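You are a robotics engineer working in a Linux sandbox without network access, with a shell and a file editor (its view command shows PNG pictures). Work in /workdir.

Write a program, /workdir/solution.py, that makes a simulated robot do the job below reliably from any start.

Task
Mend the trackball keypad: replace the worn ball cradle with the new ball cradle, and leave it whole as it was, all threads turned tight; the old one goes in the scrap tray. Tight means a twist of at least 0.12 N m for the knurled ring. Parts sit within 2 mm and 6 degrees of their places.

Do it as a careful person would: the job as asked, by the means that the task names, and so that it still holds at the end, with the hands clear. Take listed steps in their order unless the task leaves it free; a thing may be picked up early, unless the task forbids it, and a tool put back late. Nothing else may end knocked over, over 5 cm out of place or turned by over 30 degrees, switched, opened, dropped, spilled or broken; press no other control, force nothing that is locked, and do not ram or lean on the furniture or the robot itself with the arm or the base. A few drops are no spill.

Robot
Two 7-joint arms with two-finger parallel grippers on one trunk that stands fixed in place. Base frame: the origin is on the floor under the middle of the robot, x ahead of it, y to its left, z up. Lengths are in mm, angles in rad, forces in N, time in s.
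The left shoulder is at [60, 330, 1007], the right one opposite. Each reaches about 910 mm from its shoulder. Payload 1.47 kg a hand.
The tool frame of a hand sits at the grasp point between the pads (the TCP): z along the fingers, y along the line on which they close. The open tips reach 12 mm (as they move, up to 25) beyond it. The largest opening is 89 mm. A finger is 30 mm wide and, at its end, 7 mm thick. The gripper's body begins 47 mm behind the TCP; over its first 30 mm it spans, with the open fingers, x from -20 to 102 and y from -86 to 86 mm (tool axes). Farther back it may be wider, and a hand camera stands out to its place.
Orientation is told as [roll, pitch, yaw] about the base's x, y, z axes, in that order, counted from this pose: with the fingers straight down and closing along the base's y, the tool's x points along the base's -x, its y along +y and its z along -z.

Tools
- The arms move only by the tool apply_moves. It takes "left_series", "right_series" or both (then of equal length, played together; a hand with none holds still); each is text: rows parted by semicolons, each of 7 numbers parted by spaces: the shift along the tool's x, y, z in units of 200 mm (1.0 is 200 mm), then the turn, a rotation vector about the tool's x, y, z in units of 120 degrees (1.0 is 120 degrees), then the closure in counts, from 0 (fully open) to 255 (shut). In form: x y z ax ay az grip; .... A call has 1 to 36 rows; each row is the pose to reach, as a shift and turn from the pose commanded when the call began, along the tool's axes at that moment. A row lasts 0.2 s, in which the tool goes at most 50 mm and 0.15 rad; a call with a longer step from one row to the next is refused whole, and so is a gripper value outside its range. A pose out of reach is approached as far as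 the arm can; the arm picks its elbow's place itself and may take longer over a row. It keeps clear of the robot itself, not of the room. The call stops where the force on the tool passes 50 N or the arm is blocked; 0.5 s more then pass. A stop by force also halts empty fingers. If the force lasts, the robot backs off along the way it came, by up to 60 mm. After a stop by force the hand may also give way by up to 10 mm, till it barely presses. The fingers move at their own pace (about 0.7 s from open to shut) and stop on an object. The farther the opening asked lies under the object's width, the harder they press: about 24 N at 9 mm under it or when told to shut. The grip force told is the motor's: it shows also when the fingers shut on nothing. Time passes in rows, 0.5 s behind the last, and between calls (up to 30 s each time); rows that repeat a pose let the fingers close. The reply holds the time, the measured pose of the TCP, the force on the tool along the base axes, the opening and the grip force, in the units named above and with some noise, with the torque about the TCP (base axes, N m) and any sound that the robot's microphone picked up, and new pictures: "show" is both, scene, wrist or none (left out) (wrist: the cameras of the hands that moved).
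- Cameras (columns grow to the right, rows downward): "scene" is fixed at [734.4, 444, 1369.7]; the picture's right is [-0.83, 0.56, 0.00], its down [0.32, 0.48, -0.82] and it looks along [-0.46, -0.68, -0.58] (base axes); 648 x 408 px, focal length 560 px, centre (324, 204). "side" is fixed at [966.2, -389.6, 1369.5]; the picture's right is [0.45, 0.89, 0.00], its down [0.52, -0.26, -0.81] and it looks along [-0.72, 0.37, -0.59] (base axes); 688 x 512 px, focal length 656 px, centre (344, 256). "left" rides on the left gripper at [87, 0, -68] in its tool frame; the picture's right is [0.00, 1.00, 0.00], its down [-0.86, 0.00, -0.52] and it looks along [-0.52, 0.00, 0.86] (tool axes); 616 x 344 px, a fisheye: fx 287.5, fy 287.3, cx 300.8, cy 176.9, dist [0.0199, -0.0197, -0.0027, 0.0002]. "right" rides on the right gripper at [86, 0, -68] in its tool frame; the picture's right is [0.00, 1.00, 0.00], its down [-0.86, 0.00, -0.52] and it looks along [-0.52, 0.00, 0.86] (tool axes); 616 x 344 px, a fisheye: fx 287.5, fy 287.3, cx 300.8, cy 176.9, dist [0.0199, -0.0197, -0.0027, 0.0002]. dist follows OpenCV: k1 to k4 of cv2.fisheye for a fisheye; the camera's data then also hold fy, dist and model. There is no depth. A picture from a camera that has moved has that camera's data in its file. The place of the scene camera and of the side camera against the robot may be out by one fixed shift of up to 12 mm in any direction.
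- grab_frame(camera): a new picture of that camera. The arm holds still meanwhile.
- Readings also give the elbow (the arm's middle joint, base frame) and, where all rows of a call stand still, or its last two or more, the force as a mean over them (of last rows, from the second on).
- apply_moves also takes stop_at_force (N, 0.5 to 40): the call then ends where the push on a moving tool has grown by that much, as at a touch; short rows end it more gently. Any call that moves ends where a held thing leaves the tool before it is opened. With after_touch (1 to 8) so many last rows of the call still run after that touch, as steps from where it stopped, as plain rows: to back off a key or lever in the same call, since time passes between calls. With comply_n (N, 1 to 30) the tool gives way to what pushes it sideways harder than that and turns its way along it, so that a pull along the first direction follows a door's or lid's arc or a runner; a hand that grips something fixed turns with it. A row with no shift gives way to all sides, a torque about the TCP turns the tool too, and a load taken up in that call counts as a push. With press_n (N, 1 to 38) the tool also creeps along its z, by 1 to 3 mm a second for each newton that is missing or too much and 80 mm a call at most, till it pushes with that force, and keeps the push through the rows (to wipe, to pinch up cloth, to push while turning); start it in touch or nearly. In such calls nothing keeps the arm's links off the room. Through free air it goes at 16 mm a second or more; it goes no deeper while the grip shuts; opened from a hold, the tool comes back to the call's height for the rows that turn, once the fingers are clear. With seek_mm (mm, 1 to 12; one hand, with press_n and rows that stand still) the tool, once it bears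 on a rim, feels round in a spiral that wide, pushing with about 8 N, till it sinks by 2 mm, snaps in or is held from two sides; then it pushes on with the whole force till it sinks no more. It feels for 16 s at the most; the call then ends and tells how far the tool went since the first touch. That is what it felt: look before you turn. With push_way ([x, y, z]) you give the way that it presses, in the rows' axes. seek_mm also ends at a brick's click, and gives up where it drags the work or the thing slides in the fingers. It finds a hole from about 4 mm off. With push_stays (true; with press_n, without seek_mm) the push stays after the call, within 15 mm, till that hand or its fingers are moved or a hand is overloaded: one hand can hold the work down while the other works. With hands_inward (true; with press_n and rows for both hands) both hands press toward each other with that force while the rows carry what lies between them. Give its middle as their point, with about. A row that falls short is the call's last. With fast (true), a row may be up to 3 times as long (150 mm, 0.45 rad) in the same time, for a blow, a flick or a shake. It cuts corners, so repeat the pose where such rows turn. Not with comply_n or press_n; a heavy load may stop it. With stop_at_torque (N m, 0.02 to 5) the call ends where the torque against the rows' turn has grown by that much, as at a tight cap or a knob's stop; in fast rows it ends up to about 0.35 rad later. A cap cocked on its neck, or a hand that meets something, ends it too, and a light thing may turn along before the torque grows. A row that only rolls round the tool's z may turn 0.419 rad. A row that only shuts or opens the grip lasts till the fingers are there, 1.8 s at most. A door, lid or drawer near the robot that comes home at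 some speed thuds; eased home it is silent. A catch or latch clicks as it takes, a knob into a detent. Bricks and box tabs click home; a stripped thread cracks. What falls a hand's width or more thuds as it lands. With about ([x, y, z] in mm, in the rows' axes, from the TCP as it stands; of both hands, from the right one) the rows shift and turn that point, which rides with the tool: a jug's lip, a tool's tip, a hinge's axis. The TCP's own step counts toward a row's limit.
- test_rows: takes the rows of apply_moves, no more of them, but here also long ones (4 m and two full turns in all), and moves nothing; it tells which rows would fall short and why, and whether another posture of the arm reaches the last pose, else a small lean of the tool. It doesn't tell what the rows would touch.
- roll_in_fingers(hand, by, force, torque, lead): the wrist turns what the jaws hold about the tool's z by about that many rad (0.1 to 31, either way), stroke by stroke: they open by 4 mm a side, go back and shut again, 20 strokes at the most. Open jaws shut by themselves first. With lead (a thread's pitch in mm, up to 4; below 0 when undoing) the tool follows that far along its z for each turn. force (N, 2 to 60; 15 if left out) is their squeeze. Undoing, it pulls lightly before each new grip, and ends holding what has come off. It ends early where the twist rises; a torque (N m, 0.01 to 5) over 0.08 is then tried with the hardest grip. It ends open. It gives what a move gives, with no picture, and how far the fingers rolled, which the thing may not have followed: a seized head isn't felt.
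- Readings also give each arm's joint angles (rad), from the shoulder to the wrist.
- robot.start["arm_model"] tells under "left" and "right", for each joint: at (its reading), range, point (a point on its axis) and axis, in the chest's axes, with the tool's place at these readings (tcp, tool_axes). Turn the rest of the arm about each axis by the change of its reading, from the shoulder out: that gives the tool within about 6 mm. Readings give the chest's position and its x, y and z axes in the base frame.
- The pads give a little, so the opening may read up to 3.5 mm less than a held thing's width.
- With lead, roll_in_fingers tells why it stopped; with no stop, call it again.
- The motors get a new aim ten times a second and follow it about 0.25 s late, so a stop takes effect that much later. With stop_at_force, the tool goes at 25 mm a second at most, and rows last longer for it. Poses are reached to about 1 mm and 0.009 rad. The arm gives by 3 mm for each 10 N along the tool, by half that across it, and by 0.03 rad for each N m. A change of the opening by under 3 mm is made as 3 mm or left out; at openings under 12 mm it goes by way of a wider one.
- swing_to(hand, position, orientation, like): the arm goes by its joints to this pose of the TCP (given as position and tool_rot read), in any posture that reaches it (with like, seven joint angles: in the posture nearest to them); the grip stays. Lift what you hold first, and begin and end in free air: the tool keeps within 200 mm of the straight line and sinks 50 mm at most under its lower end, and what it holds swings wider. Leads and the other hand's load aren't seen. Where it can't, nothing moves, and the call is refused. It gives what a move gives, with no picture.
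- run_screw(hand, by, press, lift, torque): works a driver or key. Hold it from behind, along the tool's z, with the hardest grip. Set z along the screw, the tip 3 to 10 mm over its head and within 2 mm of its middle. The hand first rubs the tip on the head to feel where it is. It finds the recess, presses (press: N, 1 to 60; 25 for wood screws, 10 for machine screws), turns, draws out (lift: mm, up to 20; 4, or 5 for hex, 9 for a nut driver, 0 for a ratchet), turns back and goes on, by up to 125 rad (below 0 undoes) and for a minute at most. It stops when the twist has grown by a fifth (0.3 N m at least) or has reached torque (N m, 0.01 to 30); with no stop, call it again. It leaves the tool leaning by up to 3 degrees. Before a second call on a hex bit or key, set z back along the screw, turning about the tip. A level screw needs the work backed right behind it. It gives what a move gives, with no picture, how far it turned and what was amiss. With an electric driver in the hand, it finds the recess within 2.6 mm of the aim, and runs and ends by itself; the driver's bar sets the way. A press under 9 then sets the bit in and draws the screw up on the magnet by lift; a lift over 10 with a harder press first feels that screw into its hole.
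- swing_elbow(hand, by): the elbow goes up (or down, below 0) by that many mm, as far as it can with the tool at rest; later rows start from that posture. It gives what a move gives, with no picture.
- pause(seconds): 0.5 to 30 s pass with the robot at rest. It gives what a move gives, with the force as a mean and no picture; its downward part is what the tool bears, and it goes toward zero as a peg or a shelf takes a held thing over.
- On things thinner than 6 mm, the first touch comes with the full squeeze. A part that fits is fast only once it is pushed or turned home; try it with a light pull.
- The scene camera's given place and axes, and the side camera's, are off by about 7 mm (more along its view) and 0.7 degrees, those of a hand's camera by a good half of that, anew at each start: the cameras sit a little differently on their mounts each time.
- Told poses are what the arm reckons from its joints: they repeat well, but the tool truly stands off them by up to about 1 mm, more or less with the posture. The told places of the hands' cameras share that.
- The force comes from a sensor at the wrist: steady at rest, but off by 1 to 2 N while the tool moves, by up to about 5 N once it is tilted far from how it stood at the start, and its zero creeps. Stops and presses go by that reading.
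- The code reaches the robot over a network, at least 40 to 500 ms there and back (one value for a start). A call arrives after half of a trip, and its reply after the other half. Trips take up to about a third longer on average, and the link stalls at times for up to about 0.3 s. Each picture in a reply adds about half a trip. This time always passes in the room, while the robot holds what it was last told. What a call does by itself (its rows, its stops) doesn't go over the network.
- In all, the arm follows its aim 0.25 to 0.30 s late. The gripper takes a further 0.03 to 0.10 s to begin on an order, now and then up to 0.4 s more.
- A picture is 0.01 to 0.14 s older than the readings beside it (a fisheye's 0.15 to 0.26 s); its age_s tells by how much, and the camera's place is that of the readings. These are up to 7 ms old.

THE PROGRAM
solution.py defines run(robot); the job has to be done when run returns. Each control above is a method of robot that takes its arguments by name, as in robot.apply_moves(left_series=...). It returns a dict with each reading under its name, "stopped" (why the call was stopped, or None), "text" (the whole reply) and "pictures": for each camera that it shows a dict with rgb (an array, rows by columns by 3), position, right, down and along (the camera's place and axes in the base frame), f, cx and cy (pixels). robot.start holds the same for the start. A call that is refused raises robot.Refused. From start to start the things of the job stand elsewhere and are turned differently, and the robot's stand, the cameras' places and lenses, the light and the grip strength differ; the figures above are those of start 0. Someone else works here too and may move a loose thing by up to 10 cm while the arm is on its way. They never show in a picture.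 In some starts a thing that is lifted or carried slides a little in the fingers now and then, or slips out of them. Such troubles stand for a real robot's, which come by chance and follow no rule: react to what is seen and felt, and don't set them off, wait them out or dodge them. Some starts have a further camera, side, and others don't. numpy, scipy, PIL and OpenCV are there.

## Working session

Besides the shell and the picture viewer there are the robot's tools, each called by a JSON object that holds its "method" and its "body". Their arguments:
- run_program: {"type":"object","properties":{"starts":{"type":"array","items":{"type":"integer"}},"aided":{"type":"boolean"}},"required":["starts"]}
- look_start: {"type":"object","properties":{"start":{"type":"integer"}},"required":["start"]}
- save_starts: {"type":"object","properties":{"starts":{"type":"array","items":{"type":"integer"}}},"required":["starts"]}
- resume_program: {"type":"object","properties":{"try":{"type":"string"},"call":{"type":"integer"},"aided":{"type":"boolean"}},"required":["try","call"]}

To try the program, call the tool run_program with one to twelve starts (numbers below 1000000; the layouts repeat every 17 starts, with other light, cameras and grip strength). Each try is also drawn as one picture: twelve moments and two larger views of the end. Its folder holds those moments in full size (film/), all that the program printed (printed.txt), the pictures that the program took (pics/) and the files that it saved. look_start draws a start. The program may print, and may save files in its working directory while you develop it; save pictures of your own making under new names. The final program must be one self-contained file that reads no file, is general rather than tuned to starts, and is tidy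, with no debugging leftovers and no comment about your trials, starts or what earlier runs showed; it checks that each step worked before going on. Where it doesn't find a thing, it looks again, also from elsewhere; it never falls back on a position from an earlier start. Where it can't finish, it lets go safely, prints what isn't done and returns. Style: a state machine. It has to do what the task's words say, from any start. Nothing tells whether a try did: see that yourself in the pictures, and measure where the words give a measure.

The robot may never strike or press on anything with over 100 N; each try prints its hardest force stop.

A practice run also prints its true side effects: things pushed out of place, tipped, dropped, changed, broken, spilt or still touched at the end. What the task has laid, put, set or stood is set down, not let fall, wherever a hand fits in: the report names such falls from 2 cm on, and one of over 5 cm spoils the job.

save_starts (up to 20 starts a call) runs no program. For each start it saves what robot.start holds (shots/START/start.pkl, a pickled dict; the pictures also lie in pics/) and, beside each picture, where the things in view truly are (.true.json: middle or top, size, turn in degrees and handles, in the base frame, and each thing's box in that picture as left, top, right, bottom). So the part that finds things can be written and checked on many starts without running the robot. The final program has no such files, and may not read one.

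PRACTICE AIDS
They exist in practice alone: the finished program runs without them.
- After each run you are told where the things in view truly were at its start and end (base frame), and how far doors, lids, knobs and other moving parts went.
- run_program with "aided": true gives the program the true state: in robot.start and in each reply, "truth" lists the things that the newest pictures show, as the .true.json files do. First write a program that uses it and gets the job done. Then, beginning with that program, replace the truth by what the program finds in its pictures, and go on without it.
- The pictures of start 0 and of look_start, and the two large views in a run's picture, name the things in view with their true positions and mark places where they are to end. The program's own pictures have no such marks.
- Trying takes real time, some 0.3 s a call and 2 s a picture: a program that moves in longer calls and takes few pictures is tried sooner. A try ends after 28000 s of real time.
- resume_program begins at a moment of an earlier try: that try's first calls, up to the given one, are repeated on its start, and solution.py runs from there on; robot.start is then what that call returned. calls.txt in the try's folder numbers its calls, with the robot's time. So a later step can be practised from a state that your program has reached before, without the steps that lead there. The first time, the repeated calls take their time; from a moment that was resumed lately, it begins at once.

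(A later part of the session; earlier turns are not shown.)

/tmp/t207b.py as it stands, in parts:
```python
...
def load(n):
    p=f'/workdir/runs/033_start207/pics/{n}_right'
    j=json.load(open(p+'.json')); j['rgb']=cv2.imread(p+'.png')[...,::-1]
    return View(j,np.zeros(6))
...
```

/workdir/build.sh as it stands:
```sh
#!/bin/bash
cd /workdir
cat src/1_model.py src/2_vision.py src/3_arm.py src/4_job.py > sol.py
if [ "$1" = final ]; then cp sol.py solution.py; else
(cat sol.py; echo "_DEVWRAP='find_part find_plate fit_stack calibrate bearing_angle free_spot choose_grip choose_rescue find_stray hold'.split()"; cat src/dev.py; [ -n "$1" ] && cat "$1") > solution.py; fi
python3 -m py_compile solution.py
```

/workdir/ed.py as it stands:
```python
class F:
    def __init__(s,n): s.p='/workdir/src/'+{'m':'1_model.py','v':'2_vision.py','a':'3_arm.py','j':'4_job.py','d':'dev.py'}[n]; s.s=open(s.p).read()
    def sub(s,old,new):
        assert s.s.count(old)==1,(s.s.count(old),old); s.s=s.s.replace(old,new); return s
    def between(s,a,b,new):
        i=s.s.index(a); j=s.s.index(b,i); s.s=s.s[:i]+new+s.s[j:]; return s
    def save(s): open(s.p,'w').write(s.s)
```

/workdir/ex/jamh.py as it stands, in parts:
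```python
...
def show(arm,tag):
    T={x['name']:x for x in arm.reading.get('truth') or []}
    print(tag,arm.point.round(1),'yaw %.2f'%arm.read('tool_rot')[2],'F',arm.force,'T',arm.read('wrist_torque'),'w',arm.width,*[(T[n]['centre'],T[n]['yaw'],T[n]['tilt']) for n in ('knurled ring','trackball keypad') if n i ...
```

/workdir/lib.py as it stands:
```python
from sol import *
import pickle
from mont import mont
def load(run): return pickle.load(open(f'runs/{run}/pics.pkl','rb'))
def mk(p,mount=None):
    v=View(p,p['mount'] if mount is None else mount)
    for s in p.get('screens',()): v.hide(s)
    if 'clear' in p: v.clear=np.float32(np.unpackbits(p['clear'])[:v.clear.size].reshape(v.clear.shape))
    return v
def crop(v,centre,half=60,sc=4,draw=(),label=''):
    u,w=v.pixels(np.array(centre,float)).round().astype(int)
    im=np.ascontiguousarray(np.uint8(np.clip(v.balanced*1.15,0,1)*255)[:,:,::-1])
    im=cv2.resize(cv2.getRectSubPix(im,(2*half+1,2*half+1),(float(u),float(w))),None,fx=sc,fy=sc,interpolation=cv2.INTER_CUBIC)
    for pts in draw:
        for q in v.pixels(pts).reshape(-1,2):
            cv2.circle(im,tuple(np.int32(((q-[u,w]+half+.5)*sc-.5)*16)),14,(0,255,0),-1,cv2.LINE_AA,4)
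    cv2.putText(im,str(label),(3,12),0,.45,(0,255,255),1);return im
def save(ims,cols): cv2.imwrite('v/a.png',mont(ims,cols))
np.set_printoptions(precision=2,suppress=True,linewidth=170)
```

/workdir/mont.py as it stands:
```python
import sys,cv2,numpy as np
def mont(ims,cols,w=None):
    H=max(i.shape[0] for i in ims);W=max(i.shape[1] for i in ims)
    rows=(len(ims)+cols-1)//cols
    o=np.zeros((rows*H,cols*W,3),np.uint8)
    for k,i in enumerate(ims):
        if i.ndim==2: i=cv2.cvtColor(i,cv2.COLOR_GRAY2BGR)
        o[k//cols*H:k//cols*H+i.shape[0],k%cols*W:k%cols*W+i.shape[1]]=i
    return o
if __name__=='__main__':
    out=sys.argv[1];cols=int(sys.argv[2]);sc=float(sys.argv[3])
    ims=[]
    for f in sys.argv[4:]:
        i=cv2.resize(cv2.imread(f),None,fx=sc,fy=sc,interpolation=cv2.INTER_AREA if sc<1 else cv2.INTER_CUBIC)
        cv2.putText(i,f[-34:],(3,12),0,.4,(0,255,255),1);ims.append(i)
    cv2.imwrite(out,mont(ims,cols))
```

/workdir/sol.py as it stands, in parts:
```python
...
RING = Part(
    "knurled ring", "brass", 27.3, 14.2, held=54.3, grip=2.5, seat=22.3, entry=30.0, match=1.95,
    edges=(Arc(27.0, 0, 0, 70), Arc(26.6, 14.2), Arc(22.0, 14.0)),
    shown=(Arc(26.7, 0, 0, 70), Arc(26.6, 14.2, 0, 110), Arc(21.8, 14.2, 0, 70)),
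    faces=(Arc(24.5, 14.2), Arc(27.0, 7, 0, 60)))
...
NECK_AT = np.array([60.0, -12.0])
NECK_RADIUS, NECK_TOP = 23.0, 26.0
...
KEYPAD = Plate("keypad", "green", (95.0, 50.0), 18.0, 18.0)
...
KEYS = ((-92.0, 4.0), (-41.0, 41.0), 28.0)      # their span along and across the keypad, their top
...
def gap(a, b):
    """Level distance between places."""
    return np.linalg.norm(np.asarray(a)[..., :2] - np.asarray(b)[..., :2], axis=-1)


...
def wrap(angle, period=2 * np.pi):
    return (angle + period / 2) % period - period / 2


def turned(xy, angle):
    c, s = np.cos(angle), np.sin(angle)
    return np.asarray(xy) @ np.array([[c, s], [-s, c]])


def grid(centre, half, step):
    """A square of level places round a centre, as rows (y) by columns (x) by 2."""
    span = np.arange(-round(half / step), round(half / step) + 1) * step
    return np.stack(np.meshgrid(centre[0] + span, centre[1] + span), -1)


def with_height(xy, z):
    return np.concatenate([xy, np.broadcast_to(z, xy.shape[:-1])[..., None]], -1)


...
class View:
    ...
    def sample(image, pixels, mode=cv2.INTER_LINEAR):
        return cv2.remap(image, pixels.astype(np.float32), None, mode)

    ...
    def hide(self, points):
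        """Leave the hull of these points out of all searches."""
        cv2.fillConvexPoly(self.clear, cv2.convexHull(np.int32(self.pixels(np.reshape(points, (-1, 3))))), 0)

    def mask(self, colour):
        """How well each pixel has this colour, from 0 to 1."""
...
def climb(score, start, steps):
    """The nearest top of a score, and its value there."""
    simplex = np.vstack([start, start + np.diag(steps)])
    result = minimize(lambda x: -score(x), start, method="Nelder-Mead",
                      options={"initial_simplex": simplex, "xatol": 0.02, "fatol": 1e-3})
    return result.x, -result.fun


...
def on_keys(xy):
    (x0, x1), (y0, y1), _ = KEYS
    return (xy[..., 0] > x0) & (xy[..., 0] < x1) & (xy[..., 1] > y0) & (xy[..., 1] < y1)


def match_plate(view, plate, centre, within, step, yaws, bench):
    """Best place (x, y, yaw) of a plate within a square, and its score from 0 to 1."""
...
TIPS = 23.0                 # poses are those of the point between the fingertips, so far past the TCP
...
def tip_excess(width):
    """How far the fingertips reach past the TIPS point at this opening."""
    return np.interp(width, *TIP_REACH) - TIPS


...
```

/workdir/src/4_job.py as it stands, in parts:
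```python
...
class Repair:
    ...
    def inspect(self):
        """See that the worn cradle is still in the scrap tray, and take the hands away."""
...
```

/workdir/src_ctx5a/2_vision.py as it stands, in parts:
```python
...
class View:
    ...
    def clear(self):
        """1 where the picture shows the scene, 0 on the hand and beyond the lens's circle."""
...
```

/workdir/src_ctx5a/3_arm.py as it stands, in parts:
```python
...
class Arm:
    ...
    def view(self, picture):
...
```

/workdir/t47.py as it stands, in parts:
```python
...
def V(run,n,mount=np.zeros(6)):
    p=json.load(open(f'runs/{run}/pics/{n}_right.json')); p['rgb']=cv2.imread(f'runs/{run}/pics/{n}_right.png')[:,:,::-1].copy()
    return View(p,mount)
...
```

{"method": "run_program", "body": {"starts": [417,418,419,420,421,422], "aided": false}}

```text
start 417: the program ran to its end; ended at 731 s after 480 calls; force stops 0; side effects: none; picture: runs/050_start417/film.png
truly, at the start (base frame, mm): trackball keypad middle [549.0, 81.0, 814.0], turned -95.0 degrees; ball cradle middle [436.0, 25.0, 808.0], turned 98.0 degrees; tracking ball middle [532.0, 22.0, 844.0], turned -95.0 degrees; ball collar middle [532.0, 22.0, 838.0], turned -95.0 degrees; knurled ring middle [532.0, 22.0, 825.0], turned -95.0 degrees; scrap tray inside top [435.0, 255.0, 804.0], turned -90.0 degrees; scrap tray middle [435.0, 255.0, 809.0], turned -90.0 degrees; parts dish middle [530.0, -95.0, 809.0], turned -90.0 degrees; dummy spring middle [435.0, -295.0, 814.0], turned -90.0 degrees; switch opener lever middle [701.0, 60.0, 1016.0], turned to 60.0 degrees (shut 60.0, open 0.0); electric screwdriver middle [495.0, 357.0, 808.0], turned -10.0 degrees; contact leaf middle [535.0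, -331.0, 819.0], turned -90.0 degrees; giant switch housing middle [435.0, -375.0, 812.0], turned -87.0 degrees; slotted holder middle [535.0, -355.0, 806.0], turned -90.0 degrees; light module middle [535.0, -381.0, 819.0], turned -90.0 degrees; keyboard switch middle [670.0, -159.0, 812.0], turned -84.0 degrees
truly, at the end (base frame, mm): trackball keypad middle [549.0, 81.0, 814.0], turned -95.0 degrees; ball cradle middle [532.0, 22.0, 830.0], turned 26.0 degrees; tracking ball middle [532.0, 22.0, 844.0], turned -102.0 degrees; ball collar middle [532.0, 22.0, 838.0], turned -95.0 degrees; knurled ring middle [532.0, 22.0, 825.0], turned 35.0 degrees; worn ball cradle middle [437.0, 254.0, 812.0], turned -111.0 degrees; scrap tray inside top [435.0, 255.0, 804.0], turned -90.0 degrees; water jug middle [500.0, 540.0, 884.0], turned 90.0 degrees; giant switch housing middle [435.0, -375.0, 812.0], turned -87.0 degrees; lamp plinth middle [490.0, -490.0, 810.0], turned -90.0 degrees; electric screwdriver middle [495.0, 357.0, 808.0], turned -10.0 degrees; dummy spring middle [435.0, -295.0, 814.0], turned -90.0 degrees; light module middle [535.0, -381.0, 819.0], turned -90.0 degrees; contact leaf middle [535.0, -331.0, 819.0], turned -90.0 degrees; scrap tray middle [435.0, 255.0, 809.0], turned -90.0 degrees; slotted holder middle [535.0, -355.0, 806.0], turned -90.0 degrees
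truly, parts that move: switch opener lever turns from 60 (shut) to 0 (open) degrees: 60 at the start, 60 to 60 on the way, 60 at the end
unscrew: the keypad isn't where it was seen
unscrew: the keypad isn't where it was seen
unscrew: the keypad isn't where it was seen
unscrew: the keypad isn't where it was seen
unscrew: the keypad isn't where it was seen
unscrew: the keypad isn't where it was seen
unscrew: the keypad isn't where it was seen
The ring is tight at 0.18 N m.
The keypad is mended, and the worn cradle is in the scrap tray.

start 418: the program ran to its end; ended at 580 s after 357 calls; force stops 0; side effects: none; picture: runs/050_start418/film.png
truly, at the start (base frame, mm): trackball keypad middle [502.0, 42.0, 814.0], turned -67.0 degrees; ball cradle middle [435.0, -131.0, 808.0], turned 167.0 degrees; tracking ball middle [514.0, -18.0, 844.0], turned -67.0 degrees; ball collar middle [514.0, -18.0, 838.0], turned -67.0 degrees; knurled ring middle [514.0, -18.0, 825.0], turned -67.0 degrees; scrap tray inside top [435.0, 205.0, 804.0], turned -90.0 degrees; scrap tray middle [435.0, 205.0, 809.0], turned -90.0 degrees; parts dish middle [530.0, -145.0, 809.0], turned -90.0 degrees; electric screwdriver middle [495.0, 307.0, 808.0], turned -10.0 degrees; dummy spring middle [435.0, -345.0, 814.0], turned -90.0 degrees; switch opener lever middle [701.0, 10.0, 1016.0], turned to 60.0 degrees (shut 60.0, open 0.0); water jug middle [500.0, 490.0, 884.0], turned 90.0 degrees; contact leaf middle [535.0, -381.0, 819.0], turned -90.0 degrees; giant switch housing middle [435.0, -425.0, 812.0], turned -87.0 degrees; keyboard switch middle [670.0, -209.0, 812.0], turned -84.0 degrees; keyboard switch middle [671.0, -245.0, 812.0], turned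 -89.0 degrees
truly, at the end (base frame, mm): trackball keypad middle [501.0, 41.0, 814.0], turned -68.0 degrees; ball cradle middle [513.0, -19.0, 830.0], turned 172.0 degrees; tracking ball middle [513.0, -19.0, 844.0], turned -75.0 degrees; ball collar middle [513.0, -19.0, 838.0], turned -74.0 degrees; knurled ring middle [513.0, -19.0, 825.0], turned 136.0 degrees; worn ball cradle middle [437.0, 204.0, 812.0], turned -87.0 degrees; scrap tray inside top [435.0, 205.0, 804.0], turned -90.0 degrees; water jug middle [500.0, 490.0, 884.0], turned 90.0 degrees; giant switch housing middle [435.0, -425.0, 812.0], turned -87.0 degrees; dummy spring middle [435.0, -345.0, 814.0], turned -90.0 degrees; lamp plinth middle [490.0, -540.0, 810.0], turned -90.0 degrees; light module middle [535.0, -431.0, 819.0], turned -90.0 degrees; contact leaf middle [535.0, -381.0, 819.0], turned -90.0 degrees; electric screwdriver middle [495.0, 307.0, 808.0], turned -10.0 degrees; slotted holder middle [535.0, -405.0, 806.0], turned -90.0 degrees; scrap tray middle [435.0, 205.0, 809.0], turned -90.0 degrees
truly, parts that move: switch opener lever turns from 60 (shut) to 0 (open) degrees: 60 at the start, 60 to 60 on the way, 60 at the end
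The ring is tight at 0.21 N m.
The keypad is mended, and the worn cradle is in the scrap tray.

start 419: the program ran to its end; ended at 540 s after 343 calls; force stops 0; side effects: none; picture: runs/050_start419/film.png
truly, at the start (base frame, mm): trackball keypad middle [610.0, -31.0, 814.0], turned -67.0 degrees; ball cradle middle [510.0, -223.0, 808.0], turned 147.0 degrees; tracking ball middle [622.0, -91.0, 844.0], turned -67.0 degrees; ball collar middle [622.0, -91.0, 838.0], turned -67.0 degrees; knurled ring middle [622.0, -91.0, 825.0], turned -67.0 degrees; scrap tray inside top [535.0, 155.0, 804.0], turned -90.0 degrees; scrap tray middle [535.0, 155.0, 809.0], turned -90.0 degrees; electric screwdriver middle [595.0, 257.0, 808.0], turned -10.0 degrees; dummy spring middle [535.0, -395.0, 814.0], turned -90.0 degrees; parts dish middle [630.0, -195.0, 809.0], turned -90.0 degrees; switch opener lever middle [801.0, -40.0, 1016.0], turned to 60.0 degrees (shut 60.0, open 0.0)
truly, at the end (base frame, mm): trackball keypad middle [609.0, -32.0, 814.0], turned -67.0 degrees; ball cradle middle [621.0, -91.0, 830.0], turned 174.0 degrees; tracking ball middle [621.0, -91.0, 844.0], turned -67.0 degrees; ball collar middle [622.0, -91.0, 838.0], turned -67.0 degrees; knurled ring middle [621.0, -92.0, 825.0], turned 62.0 degrees; worn ball cradle middle [536.0, 155.0, 812.0], turned -75.0 degrees; scrap tray inside top [535.0, 155.0, 804.0], turned -90.0 degrees; giant switch housing middle [535.0, -475.0, 812.0], turned -87.0 degrees; water jug middle [600.0, 440.0, 884.0], turned 90.0 degrees; dummy spring middle [535.0, -395.0, 814.0], turned -90.0 degrees; lamp plinth middle [590.0, -590.0, 810.0], turned -90.0 degrees; light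 module middle [635.0, -481.0, 819.0], turned -90.0 degrees; contact leaf middle [635.0, -431.0, 819.0], turned -90.0 degrees
truly, parts that move: switch opener lever turns from 60 (shut) to 0 (open) degrees: 60 at the start, 60 to 60 on the way, 60 at the end
The ring is tight at 0.21 N m.
The keypad is mended, and the worn cradle is in the scrap tray.

start 420: the program ran to its end; ended at 671 s after 357 calls; force stops 0; side effects: none; picture: runs/050_start420/film.png
truly, at the start (base frame, mm): trackball keypad middle [532.0, 43.0, 814.0], turned -86.0 degrees; ball cradle middle [417.0, 56.0, 808.0], turned 164.0 degrees; tracking ball middle [524.0, -18.0, 844.0], turned -86.0 degrees; ball collar middle [524.0, -18.0, 838.0], turned -86.0 degrees; knurled ring middle [524.0, -18.0, 825.0], turned -86.0 degrees; scrap tray inside top [485.0, 205.0, 804.0], turned -90.0 degrees; scrap tray middle [485.0, 205.0, 809.0], turned -90.0 degrees; parts dish middle [580.0, -145.0, 809.0], turned -90.0 degrees; electric screwdriver middle [545.0, 307.0, 808.0], turned -10.0 degrees; dummy spring middle [485.0, -345.0, 814.0], turned -90.0 degrees; switch opener lever middle [751.0, 10.0, 1016.0], turned to 60.0 degrees (shut 60.0, open 0.0); water jug middle [550.0, 490.0, 884.0], turned 90.0 degrees; giant switch housing middle [485.0, -425.0, 812.0], turned -87.0 degrees; contact leaf middle [585.0, -381.0, 819.0], turned -90.0 degrees
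truly, at the end (base frame, mm): trackball keypad middle [531.0, 42.0, 814.0], turned -87.0 degrees; ball cradle middle [523.0, -18.0, 830.0], turned 153.0 degrees; tracking ball middle [523.0, -18.0, 844.0], turned -89.0 degrees; ball collar middle [523.0, -18.0, 838.0], turned -84.0 degrees; knurled ring middle [523.0, -18.0, 825.0], turned 111.0 degrees; worn ball cradle middle [486.0, 205.0, 812.0], turned -105.0 degrees; scrap tray inside top [485.0, 205.0, 804.0], turned -90.0 degrees; water jug middle [550.0, 490.0, 884.0], turned 90.0 degrees; giant switch housing middle [485.0, -425.0, 812.0], turned -87.0 degrees; dummy spring middle [485.0, -345.0, 814.0], turned -90.0 degrees; lamp plinth middle [540.0, -540.0, 810.0], turned -90.0 degrees; light module middle [585.0, -431.0, 819.0], turned -90.0 degrees; electric screwdriver middle [545.0, 307.0, 808.0], turned -10.0 degrees; contact leaf middle [585.0, -381.0, 819.0], turned -90.0 degrees; slotted holder middle [585.0, -405.0, 806.0], turned -90.0 degrees; scrap tray middle [485.0, 205.0, 809.0], turned -90.0 degrees
truly, parts that move: switch opener lever turns from 60 (shut) to 0 (open) degrees: 60 at the start, 60 to 60 on the way, 60 at the end
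The ring is tight at 0.22 N m.
The keypad is mended, and the worn cradle is in the scrap tray.

start 421: the program ran to its end; ended at 637 s after 356 calls; force stops 0; side effects: none; picture: runs/050_start421/film.png
truly, at the start (base frame, mm): trackball keypad middle [580.0, -59.0, 814.0], turned -89.0 degrees; ball cradle middle [603.0, -215.0, 808.0], turned -175.0 degrees; tracking ball middle [570.0, -120.0, 844.0], turned -89.0 degrees; ball collar middle [570.0, -120.0, 838.0], turned -89.0 degrees; knurled ring middle [570.0, -120.0, 825.0], turned -89.0 degrees; scrap tray inside top [585.0, 105.0, 804.0], turned -90.0 degrees; scrap tray middle [585.0, 105.0, 809.0], turned -90.0 degrees; electric screwdriver middle [645.0, 207.0, 808.0], turned -10.0 degrees; water jug middle [650.0, 390.0, 884.0], turned 90.0 degrees
truly, at the end (base frame, mm): trackball keypad middle [580.0, -60.0, 814.0], turned -89.0 degrees; ball cradle middle [569.0, -120.0, 830.0], turned 150.0 degrees; tracking ball middle [569.0, -120.0, 844.0], turned -89.0 degrees; ball collar middle [569.0, -119.0, 838.0], turned -89.0 degrees; knurled ring middle [569.0, -120.0, 825.0], turned 115.0 degrees; worn ball cradle middle [586.0, 105.0, 812.0], turned -96.0 degrees; scrap tray inside top [585.0, 105.0, 804.0], turned -90.0 degrees; dummy spring middle [585.0, -445.0, 814.0], turned -90.0 degrees; giant switch housing middle [585.0, -525.0, 812.0], turned -87.0 degrees; water jug middle [650.0, 390.0, 884.0], turned 90.0 degrees
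truly, parts that move: switch opener lever turns from 60 (shut) to 0 (open) degrees: 60 at the start, 60 to 60 on the way, 60 at the end
The ring is tight at 0.21 N m.
The keypad is mended, and the worn cradle is in the scrap tray.

start 422: the program ran to its end; ended at 780 s after 434 calls; force stops 0; side effects: none; picture: runs/050_start422/film.png
truly, at the start (base frame, mm): trackball keypad middle [696.0, 68.0, 814.0], turned -88.0 degrees; ball cradle middle [599.0, -18.0, 808.0], turned -90.0 degrees; tracking ball middle [686.0, 8.0, 844.0], turned -88.0 degrees; ball collar middle [686.0, 8.0, 838.0], turned -88.0 degrees; knurled ring middle [686.0, 8.0, 825.0], turned -88.0 degrees; scrap tray inside top [585.0, 205.0, 804.0], turned -90.0 degrees; scrap tray middle [585.0, 205.0, 809.0], turned -90.0 degrees; electric screwdriver middle [645.0, 307.0, 808.0], turned -10.0 degrees; water jug middle [650.0, 490.0, 884.0], turned 90.0 degrees; parts dish middle [680.0, -145.0, 809.0], turned -90.0 degrees; dummy spring middle [585.0, -345.0, 814.0], turned -90.0 degrees
truly, at the end (base frame, mm): trackball keypad middle [695.0, 66.0, 814.0], turned -89.0 degrees; ball cradle middle [684.0, 6.0, 830.0], turned -90.0 degrees; tracking ball middle [684.0, 6.0, 844.0], turned -90.0 degrees; ball collar middle [684.0, 6.0, 838.0], turned -87.0 degrees; knurled ring middle [684.0, 6.0, 825.0], turned 67.0 degrees; worn ball cradle middle [588.0, 205.0, 812.0], turned -74.0 degrees; scrap tray inside top [585.0, 205.0, 804.0], turned -90.0 degrees; giant switch housing middle [585.0, -425.0, 812.0], turned -87.0 degrees; water jug middle [650.0, 490.0, 884.0], turned 90.0 degrees; dummy spring middle [585.0, -345.0, 814.0], turned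 -90.0 degrees
truly, parts that move: switch opener lever turns from 60 (shut) to 0 (open) degrees: 60 at the start, 60 to 60 on the way, 60 at the end
The ring is tight at 0.22 N m.
The keypad is mended, and the worn cradle is in the scrap tray.
```

```bash
cd /workdir && python3 - <<'E'
import glob,json,numpy as np
for f in sorted(glob.glob('runs/050_start417/pics/*_right.json'))[:50]:
    p=json.load(open(f)); print(f[-14:-11],[round(x) for x in p['position']],end=' ')
E
python3 mont.py v/a.png 3 0.8 $(ls runs/050_start417/pics/*_right.png | sed -n '2,10p')
```

```text
000 [285, -127, 1176] 009 [303, -88, 1099] 013 [313, 46, 1100] 016 [408, 33, 1100] 020 [401, 34, 1100] 023 [401, 34, 1100] 027 [398, -20, 1100] 036 [466, -14, 966] 040 [401, 34, 1100] 043 [467, -14, 967] 047 [488, 81, 967] 050 [467, -17, 967] 054 [402, 31, 1101] 057 [467, -14, 967] 061 [403, 34, 1099] 064 [468, -15, 966] 068 [488, 82, 968] 071 [465, -16, 967] 075 [489, 81, 967] 079 [466, -15, 967] 082 [488, 81, 967] 086 [466, -16, 966] 089 [401, 30, 1101] 093 [467, -15, 967] 096 [402, 32, 1101] 100 [466, -15, 967] 103 [401, 33, 1101] 107 [467, -14, 968] 110 [489, 81, 967] 115 [464, -16, 968] 119 [400, 32, 1100] 122 [466, -14, 966] 126 [488, 80, 967] 129 [466, -16, 967] 133 [402, 31, 1101] 136 [466, -13, 968] 139 [402, 33, 1100] 143 [466, -16, 967] 146 [488, 82, 968] 150 [464, -15, 967] 153 [400, 31, 1100] 156 [465, -13, 966] 160 [487, 82, 966] 163 [464, -17, 967] 167 [400, 31, 1101] 170 [466, -14, 966] 173 [488, 81, 967] 177 [466, -17, 967] 180 [466, -10, 967] 183 [464, 44, 966] 
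```

View /workdir/v/a.png

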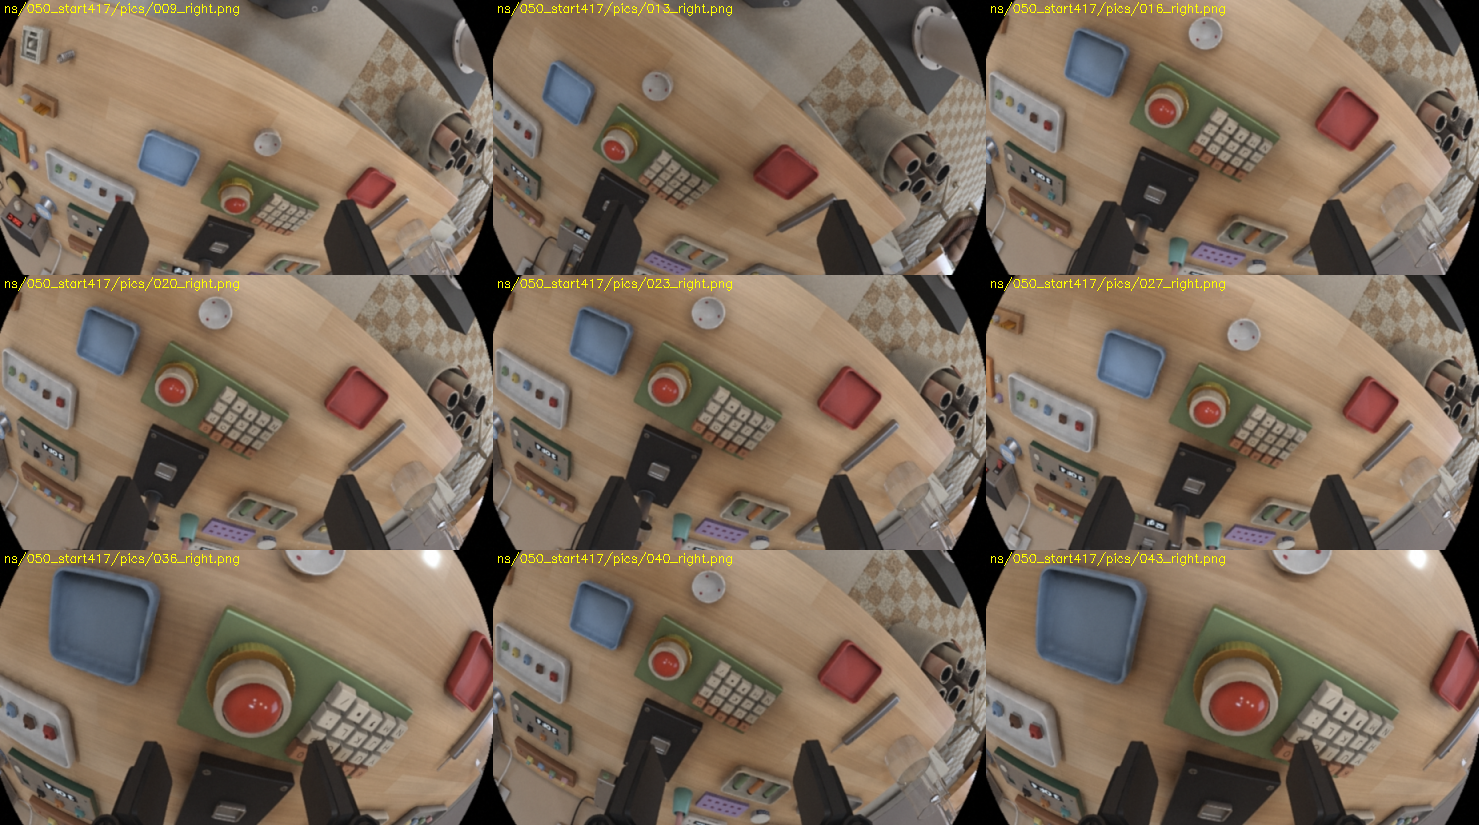

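```bash
cd /workdir && cat > t51.py <<'E'
from t47 import *
run='050_start417'
def hide_fingers(v,width=66):
    # tool pose from the camera's
    R=np.array([[0,1,0],[-0.857,0,-0.516],[-0.516,0,0.857]]).T
    told=np.array([v.picture[a] for a in ('right','down','along')]).T
    axes=told@R.T; point=np.array(v.picture['position'])-axes@[86,0,-68]+TIPS*axes[:,2]
    half, reach = width / 2, tip_excess(width) + 3
    finger = [(x, y, z) for x in (-18, 18) for y, z in
              ((half - 3, reach), (half + 11, reach), (half - 3, -40), (half + 32, -36), (95, -75), (0, -95))]
    for side in (1,-1): v.hide(point+(np.array(finger)*[1,side,1])@axes.T)
    return v
if __name__=='__main__':
    ims=[]
    for n in '036 043 047 050 177 180'.split():
        v=hide_fingers(V(run,n))
        out=[]
        for lo in (180,0):
            p,s=match_plate(v,KEYPAD,np.array([549,81]),120,5.0,np.radians(np.arange(lo,lo+180,6)),800.)
            p2,s2=match_plate(v,KEYPAD,p,9,1.5,p[2]+np.radians(np.arange(-6,7)),800.)
            out.append((p[:2].round(),round(np.degrees(p[2])),round(float(s),2),round(float(s2),2)))
        print(n,out)
        if n in('036','047'):
            ims+= [np.uint8(np.clip(v.balanced,0,1)*255)[:,:,::-1].copy(), np.uint8(np.dstack([v.mask('wood')*.6,v.mask('green'),1-v.clear])*255)]
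    save(ims,2)
E
python3 t51.py
```

```text
036 [(array([554.,  81.]), 270, 0.41, 0.46), (array([554.,  61.]), 90, 0.43, 0.45)]
043 [(array([554.,  81.]), 270, 0.42, 0.46), (array([554.,  61.]), 90, 0.44, 0.45)]
047 [(array([559.,  71.]), 270, 0.55, 0.58), (array([554.,  26.]), 90, 0.45, 0.44)]
050 [(array([554.,  81.]), 270, 0.42, 0.48), (array([554.,  66.]), 90, 0.44, 0.45)]
177 [(array([554.,  81.]), 270, 0.42, 0.48), (array([554.,  66.]), 90, 0.43, 0.44)]
180 [(array([554.,  81.]), 270, 0.4, 0.45), (array([554.,  61.]), 90, 0.43, 0.45)]
```

View /workdir/v/a.png

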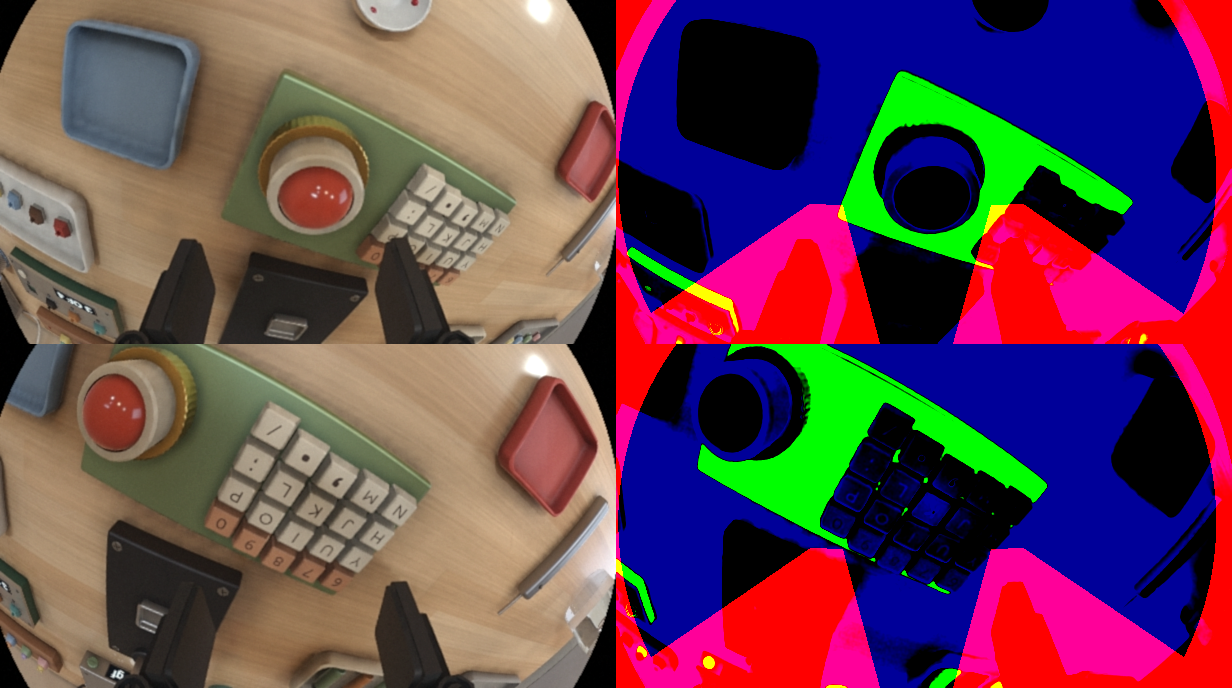

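```bash
cd /workdir; ls shots | tr '\n' ' '; ls shots/0; python3 - <<'E'
import json,glob
for n in range(17):
    P=[]
    for f in glob.glob(f'shots/{n}/**/*.true.json',recursive=True):
        d=json.load(open(f)); d=d if isinstance(d,list) else d.get('things',d)
        P+=[(x['centre'],x['yaw']) for x in d if x['name']=='trackball keypad']
    print(n,P[:1],end=' ')
E
ls runs | tr '\n' ' ' | sed 's/_start/:/g'; nproc
```

```text
0 1 10 11 12 13 14 15 16 2 3 4 5 6 7 8 9 pics
start.pkl
0 [([493.0, -129.0, 814.0], -102.0)] 1 [([585.0, -13.0, 814.0], -74.0)] 2 [([515.0, 32.0, 814.0], -107.0)] 3 [([643.0, -25.0, 814.0], -91.0)] 4 [([603.0, -53.0, 814.0], -85.0)] 5 [([542.0, -71.0, 814.0], -100.0)] 6 [([582.0, 71.0, 814.0], -85.0)] 7 [([508.0, 66.0, 814.0], -85.0)] 8 [([472.0, -57.0, 814.0], -97.0)] 9 [([549.0, 80.0, 814.0], -95.0)] 10 [([502.0, 42.0, 814.0], -67.0)] 11 [([610.0, -31.0, 814.0], -67.0)] 12 [([532.0, 43.0, 814.0], -86.0)] 13 [([580.0, -59.0, 814.0], -89.0)] 14 [([696.0, 68.0, 814.0], -88.0)] 15 [([677.0, 95.0, 814.0], -81.0)] 16 [([495.0, -31.0, 814.0], -95.0)] 002:0 003:0 004:0 005:0 006:0 007:0 008:0 009:0 010:0 011:0 011:1 011:2 011:4 012:0 012:14 012:4 013:1 013:14 013:15 013:3 013:6 013:9 014:10 014:2 014:5 014:6 014:7 014:8 015:11 015:12 015:13 015:16 016:13 016:16 017:13 018:11 018:13 018:16 018:2 019:2 020:13 020:16 021:28 021:30 021:31 021:32 021:33 022:34 022:36 022:38 022:39 023:35 023:37 023:40 023:41 023:42 024:32 024:35 025:37 025:41 025:43 025:44 026:41 027:34 027:36 028:34 029:102 029:103 029:104 029:105 029:106 029:107 029:108 029:109 029:110 030:102 030:107 030:111 030:112 030:113 030:114 030:115 030:116 030:117 030:118 031:52 031:55 031:63 032:59 032:64 032:66 033:200 033:201 033:202 033:203 033:204 033:205 033:206 033:207 033:208 034:201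 035:201 036:201 037:201 038:201 039:201 040:201 041:207 042:209 042:210 042:211 042:212 042:213 042:214 042:215 042:216 043:300 043:301 043:302 043:303 043:304 043:305 044:224 044:235 044:236 044:303 045:235 045:237 045:238 045:239 045:252 045:253 046:400 046:401 046:402 046:403 046:404 046:405 047:406 047:407 047:408 047:409 047:410 047:411 048:412 048:413 048:414 048:415 048:416 049:416 050:417 050:418 050:419 050:420 050:421 050:422 2
```

```bash
cd /workdir && cp sol.py sol_old.py && python3 - <<'E'
from ed import F
F('m').sub('''KEYS = ((-92.0, 4.0), (-41.0, 41.0), 28.0)      # their span along and across the keypad, their top
''','''KEYS = ((-92.0, 4.0), (-41.0, 41.0), 28.0)      # their span along and across the keypad, their top
''').save()
F('v').sub('''def find_plate(view, plate, centre, within, bench):
    """Place (x, y, yaw) of a plate round `centre`, or None."""
    yaws = np.radians(np.arange(0, 360 if plate is KEYPAD else 180, 6))
    place, score = match_plate(view, plate, centre, within, 5.0, yaws, bench)
    if score < 0.4:
        return None
''','''def fit_keypad(view, place, bench):
    """The keypad's place near this one, and how well the green that is seen overlaps what it would show."""
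    places = grid(place, 150, 4.0)
    pixels = view.pixels(with_height(places, bench + KEYPAD.rim))
    seen, green = view.sample(view.clear, pixels), view.sample(view.mask(KEYPAD.colour), pixels)
    heights = np.array([0, KEYPAD.rim, KEYS[2], 38, 48, 58])[:, None, None, None]
    sights = places + (view.eye[:2] - places) * (heights - KEYPAD.rim) / (view.eye[2] - bench - KEYPAD.rim)

    def overlap(place):
        own = turned(sights - place[:2], -place[2])     # where the lines of sight pass these heights
        beyond, off_neck = np.max(np.abs(own[:2]) - KEYPAD.half, axis=-1).min(0), gap(own[1:], NECK_AT)
        on_neck = off_neck[:2].min(0) < NECK_RADIUS
        shown = np.clip(0.5 - beyond / 4, 0, 1) * ~(on_neck | on_keys(own[1:3]).any(0))
        weight = seen * (beyond < 25) * (on_neck | (off_neck.min(0) > RING.radius))     # the stack may hide the rest
        return np.sum(weight * np.minimum(shown, green)) / max(np.sum(weight * np.maximum(shown, green)), 250)

    return climb(overlap, place, [10, 10, 0.1])


def find_plate(view, plate, centre, within, bench):
    """Place (x, y, yaw) of a plate round `centre`, or None."""
    yaws = np.radians(np.arange(0, 360 if plate is KEYPAD else 180, 6))
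    place, score = match_plate(view, plate, centre, within, 5.0, yaws, bench)
    if plate is KEYPAD and score > 0.25:        # its ends look much alike, so it's tried both ways round
        other = match_plate(view, plate, place, 60, 5.0, place[2] + np.radians(np.arange(168, 193, 6)), bench)[0]
        fits = [fit_keypad(view, start, bench) for start in (place, other) if start is not None]
        place, score = max(fits, key=lambda fit: fit[1])
        return place if score > 0.6 else None
    if score < 0.4:
        return None
''').save()
E
./build.sh final
cat > t52.py <<'E'
# keypad finder regression on the saved pictures of whole unaided tries
import sys,glob,json,pickle,time,numpy as np,cv2
cv2.setNumThreads(1)
import sol, sol_old
from t51 import hide_fingers,V
from sol import *
T=[(493,-129,-102),(585,-13,-74),(515,32,-107),(643,-25,-91),(603,-53,-85),(542,-71,-100),(582,71,-85),(508,66,-85),(472,-57,-97),(549,80,-95),(502,42,-67),(610,-31,-67),(532,43,-86),(580,-59,-89),(696,68,-88),(677,95,-81),(495,-31,-95)]
def neck(p): return np.array(p[:2])+turned(NECK_AT,p[2])
def cases(run):
    n=int(run.split('start')[1])%17; t=np.array([T[n][0],T[n][1],np.radians(T[n][2])])
    fs=sorted(glob.glob(f'runs/{run}/pics/*_right.json'))[1:]
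    close=0
    for k,f in enumerate(fs):
        p=json.load(open(f)); e=np.array(p['position']); al=np.array(p['along']); hit=e+al*(826-e[2])/al[2]
        if e[2]>1090 and k<2: yield f,t,'far'
        elif 955<e[2]<985 and gap(hit,neck(t))<22:
            close+=1
            if close in (1,2,4,7,9,11,13,16): yield f,t,'near'
if __name__=='__main__':
    runs=[r.split('/')[1] for r in sorted(glob.glob('runs/*')) if r[5:8] in '029 030 033 042 043 044 045 046 047 048 050'.split()][int(sys.argv[1])::2]
    out=[]
    for run in runs:
        for f,t,kind in cases(run):
            n=f.split('/')[-1][:3]; v=hide_fingers(V(run,n),66 if kind=='near' else 88)
            c,w=(t,120) if kind=='near' else (v.eye+[200,0,0],240)
            sc=[]; fk=sol.fit_keypad
            def spy(*a):
                r=fk(*a); sc.append(r[1]); return r
            sol.fit_keypad=spy; t0=time.time()
            p=sol.find_plate(v,KEYPAD,c,w,800.); dt=time.time()-t0; sol.fit_keypad=fk
            q=sol_old.find_plate(v,sol_old.KEYPAD,c,w,800.) if len(sys.argv)>2 else None
            out.append((run,n,kind,t,p,q,sorted(sc)[::-1],dt))
    pickle.dump(out,open(f'/tmp/kp{sys.argv[1]}.pkl','wb'))
E
cat > t53.py <<'E'
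from t52 import *
R=pickle.load(open('/tmp/kp0.pkl','rb'))+pickle.load(open('/tmp/kp1.pkl','rb'))
np.set_printoptions(precision=2,suppress=True,linewidth=170)
for kind in ('far','near'):
    r=[x for x in R if x[2]==kind]; print(kind,len(r),'time',np.percentile([x[7] for x in r],[50,100]))
    for name,i in (('new',4),('old',5)):
        f=[x for x in r if x[i] is not None]
        if not f: continue
        e=np.array([gap(neck(x[i]),neck(x[3])) for x in f]); y=np.array([np.degrees(wrap(x[i][2]-x[3][2])) for x in f])
        print(' ',name,'none',len(r)-len(f),'wrong',(e>25).sum(),'neck err',np.percentile(e[e<25],[50,95,100]),'yaw',np.percentile(y[e<25],[0,5,50,95,100]))
    s=np.array([(x[6]+[0,0])[:2] for x in r]); print('  best',np.percentile(s[:,0],[0,1,5,50]),'other',np.percentile(s[:,1],[50,95,100]))
    print('  low',[(x[0][4:],x[1],np.round(x[6],2).tolist()) for x in sorted(r,key=lambda x:(x[6]+[0])[0])[:8]])
    print('  wrong',[(x[0][4:],x[1],np.round(x[6],2).tolist()) for x in r if x[4] is not None and gap(neck(x[4]),neck(x[3]))>12][:12])
E
export OMP_NUM_THREADS=1 OPENBLAS_NUM_THREADS=1; (timeout 560 python3 t52.py 0 old & timeout 560 python3 t52.py 1 old; wait); python3 t53.py
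```

```text
far 146 time [0.29 0.4 ]
  new none 3 wrong 0 neck err [ 4.3  10.44 18.9 ] yaw [-90.36  -2.49  -1.19  -0.07   0.61]
  old none 3 wrong 9 neck err [ 4.99 10.42 23.85] yaw [-93.    -1.35   0.     1.     3.  ]
  best [0.44 0.53 0.75 0.83] other [0.49 0.59 0.62]
  low [('start201', '012', [0.44, 0.36]), ('start115', '009', [0.52, 0.52]), ('start421', '009', [0.54, 0.51]), ('start412', '009', [0.63, 0.5]), ('start206', '009', [0.74, 0.4]), ('start104', '009', [0.74, 0.4]), ('start239', '012', [0.75, 0.48]), ('start104', '012', [0.75, 0.45])]
  wrong [('start201', '009', [0.88, 0.6]), ('start300', '009', [0.86, 0.59]), ('start412', '009', [0.63, 0.5]), ('start417', '009', [0.86, 0.44]), ('start417', '013', [0.87, 0.53])]
near 590 time [0.43 0.61]
  new none 0 wrong 0 neck err [3.98 7.6  9.08] yaw [-3.63 -1.83 -0.52  0.88  7.56]
  old none 3 wrong 5 neck err [ 4.95 10.46 12.78] yaw [-4. -2. -1.  1.  7.]
  best [0.69 0.73 0.75 0.84] other [0.48 0.52 0.56]
  low [('start104', '219', [0.69, 0.46]), ('start206', '219', [0.72, 0.47]), ('start239', '051', [0.72, 0.47]), ('start417', '122', [0.73, 0.45]), ('start235', '369', [0.73, 0.42]), ('start104', '246', [0.73, 0.45]), ('start118', '248', [0.73, 0.46]), ('start204', '213', [0.74, 0.47])]
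  wrong []
```

```bash
cd /workdir && cat > t54.py <<'E'
from t52 import *
from lib import load,mk
mode=sys.argv[1]
if mode=='fp':
    out=[]
    for run in [r.split('/')[1] for r in sorted(glob.glob('runs/*')) if r[5:8] in '042 046 047 048 050'.split()]:
        n=int(run.split('start')[1])%17; t=np.array([T[n][0],T[n][1],np.radians(T[n][2])])
        fs=[f for f in sorted(glob.glob(f'runs/{run}/pics/*_right.json'))[1:] if json.load(open(f))['position'][2]>1090]
        for f in fs[:3]+fs[5:6]:
            v=hide_fingers(V(run,f.split('/')[-1][:3]),88)
            # paint the keypad out: it becomes bench
            m=np.zeros(v.clear.shape,np.uint8)
            pts=np.array([[*(t[:2]+turned(np.array([a,b]),t[2])),z] for a in(-112,0,112) for b in (-66,0,66) for z in (800,860)])
            cv2.fillConvexPoly(m,cv2.convexHull(np.int32(v.pixels(pts))),1)
            v.mask('green')[m>0]=0; v.mask('wood')[m>0]=1
            sc=[0]; fk=sol.fit_keypad
            def spy(*a):
                r=fk(*a); sc.append(r[1]); return r
            sol.fit_keypad=spy; sol.find_plate(v,KEYPAD,v.eye+[200,0,0],240,800.); sol.fit_keypad=fk
            out.append(max(sc))
    print('false scores',len(out),np.round(np.sort(out)[-8:],2))
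else:
    E=[]
    for run in [r.split('/')[1] for r in sorted(glob.glob('runs/*')) if r[5:8] in '030 042 045'.split()]:
        n=int(run.split('start')[1])%17; t=np.array([T[n][0],T[n][1],np.radians(T[n][2])])
        for p in load(run):
            if p['mount'].any() and not p['part'] and gap(p['point'],neck(t))<15 and p['point'][2]<885 and p['tag'][:4] in('fetc','tigh'):
                r=sol.find_plate(mk(p),KEYPAD,t,120,800.)
                E.append((99,99) if r is None else (gap(neck(r),neck(t)),np.degrees(wrap(r[2]-t[2]))))
    E=np.array(E); print('calibrated',len(E),np.percentile(E[:,0],[50,95,100]).round(1),np.percentile(E[:,1],[0,5,50,95,100]).round(1))
E
export OMP_NUM_THREADS=1 OPENBLAS_NUM_THREADS=1; (python3 t54.py fp & python3 t54.py cal; wait)
```

```text
false scores 121 [0.51 0.51 0.54 0.54 0.56 0.57 0.61 0.63]
calibrated 219 [2.2 3.7 4.9] [-3.3 -1.8 -0.7  0.4  0.9]
```

```bash
cd /workdir && cat > t55.py <<'E'
from t52 import *
from lib import save
import inspect
src=inspect.getsource(sol.fit_keypad).replace("return np.sum(weight * np.minimum","DBG[:]=[weight,shown,green]; return np.sum(weight * np.minimum").replace("return climb(overlap, place, [10, 10, 0.1])","r=climb(overlap, place, [10, 10, 0.1]); overlap(r[0]); return r")
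sol.DBG=[]; exec(src,sol.__dict__)
ims=[]
for run,n,w in (('029_start104','219',66),('045_start239','051',66),('050_start417','122',66),('029_start104','009',88)):
    k=int(run.split('start')[1])%17; t=np.array([T[k][0],T[k][1],np.radians(T[k][2])])
    v=hide_fingers(V(run,n),w); p,s=sol.fit_keypad(v,t,800.); print(p,s)
    wt,sh,g=sol.DBG
    im=np.uint8(np.dstack([(wt<0.5)*0.5,g*wt,sh*wt])*255); ims.append(cv2.resize(im,(308,308),interpolation=cv2.INTER_NEAREST))
    places=grid(t,150,1.0); ims.append(cv2.resize(v.sample(v.picture['rgb'],v.pixels(with_height(places,818.)))[:,:,::-1],(308,308)))
save(ims,4)
E
python3 t55.py
```

```text
[516.23  34.77  -1.86] 0.6982203447776573
[584.93 -13.04  -1.29] 0.7133626668031438
[554.45  78.74  -1.65] 0.755556652989911
[514.15  33.    -1.87] 0.7362024608476474
```

View /workdir/v/a.png

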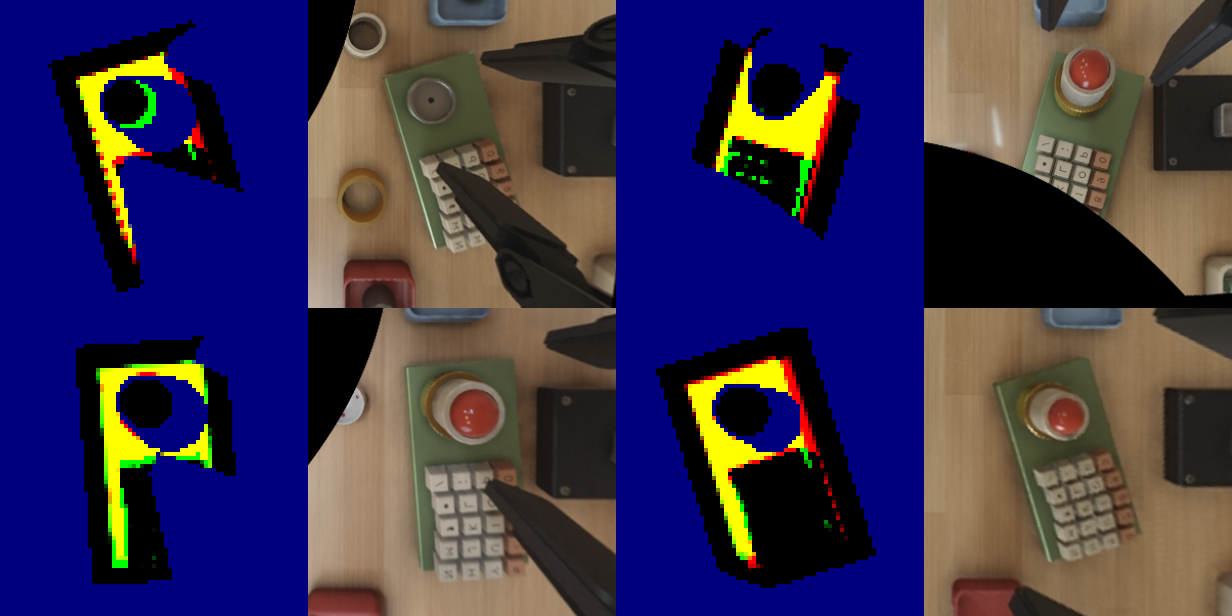

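```bash
cd /workdir && python3 - <<'E'
from ed import F
F('v').sub("on_neck = off_neck[:2].min(0) < NECK_RADIUS","on_neck = off_neck[:2].max(0) < NECK_RADIUS").sub("return place if score > 0.6 else None","return place if score > 0.65 else None").save()
E
./build.sh final
export OMP_NUM_THREADS=1 OPENBLAS_NUM_THREADS=1; (python3 t52.py 0 & python3 t52.py 1; wait); python3 t53.py;  (python3 t54.py fp & python3 t54.py cal; wait)
```

```text
far 146 time [0.33 0.44]
  new none 3 wrong 0 neck err [ 4.46 10.71 18.82] yaw [-90.43  -2.51  -1.24   0.1    0.61]
  best [0.44 0.54 0.75 0.83] other [0.49 0.59 0.62]
  low [('start201', '012', [0.44, 0.36]), ('start115', '009', [0.54, 0.53]), ('start421', '009', [0.54, 0.54]), ('start412', '009', [0.66, 0.5]), ('start206', '009', [0.74, 0.4]), ('start104', '009', [0.74, 0.4]), ('start239', '012', [0.75, 0.48]), ('start104', '012', [0.75, 0.45])]
  wrong [('start201', '009', [0.88, 0.6]), ('start300', '009', [0.87, 0.61]), ('start412', '009', [0.66, 0.5]), ('start417', '009', [0.86, 0.44]), ('start417', '013', [0.87, 0.53])]
near 590 time [0.5  0.75]
  new none 0 wrong 0 neck err [4.01 7.7  9.33] yaw [-3.69 -1.75 -0.51  0.89  7.45]
  best [0.72 0.74 0.76 0.84] other [0.48 0.52 0.57]
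  low [('start239', '051', [0.72, 0.47]), ('start417', '122', [0.73, 0.45]), ('start417', '043', [0.74, 0.45]), ('start235', '369', [0.74, 0.42]), ('start204', '040', [0.74, 0.48]), ('start118', '044', [0.74, 0.51]), ('start417', '093', [0.74, 0.45]), ('start403', '042', [0.74, 0.51])]
  wrong []
false scores 121 [0.51 0.51 0.54 0.54 0.56 0.57 0.61 0.63]
calibrated 219 [2.3 3.8 5. ] [-2.8 -1.7 -0.7  0.4  0.8]
```

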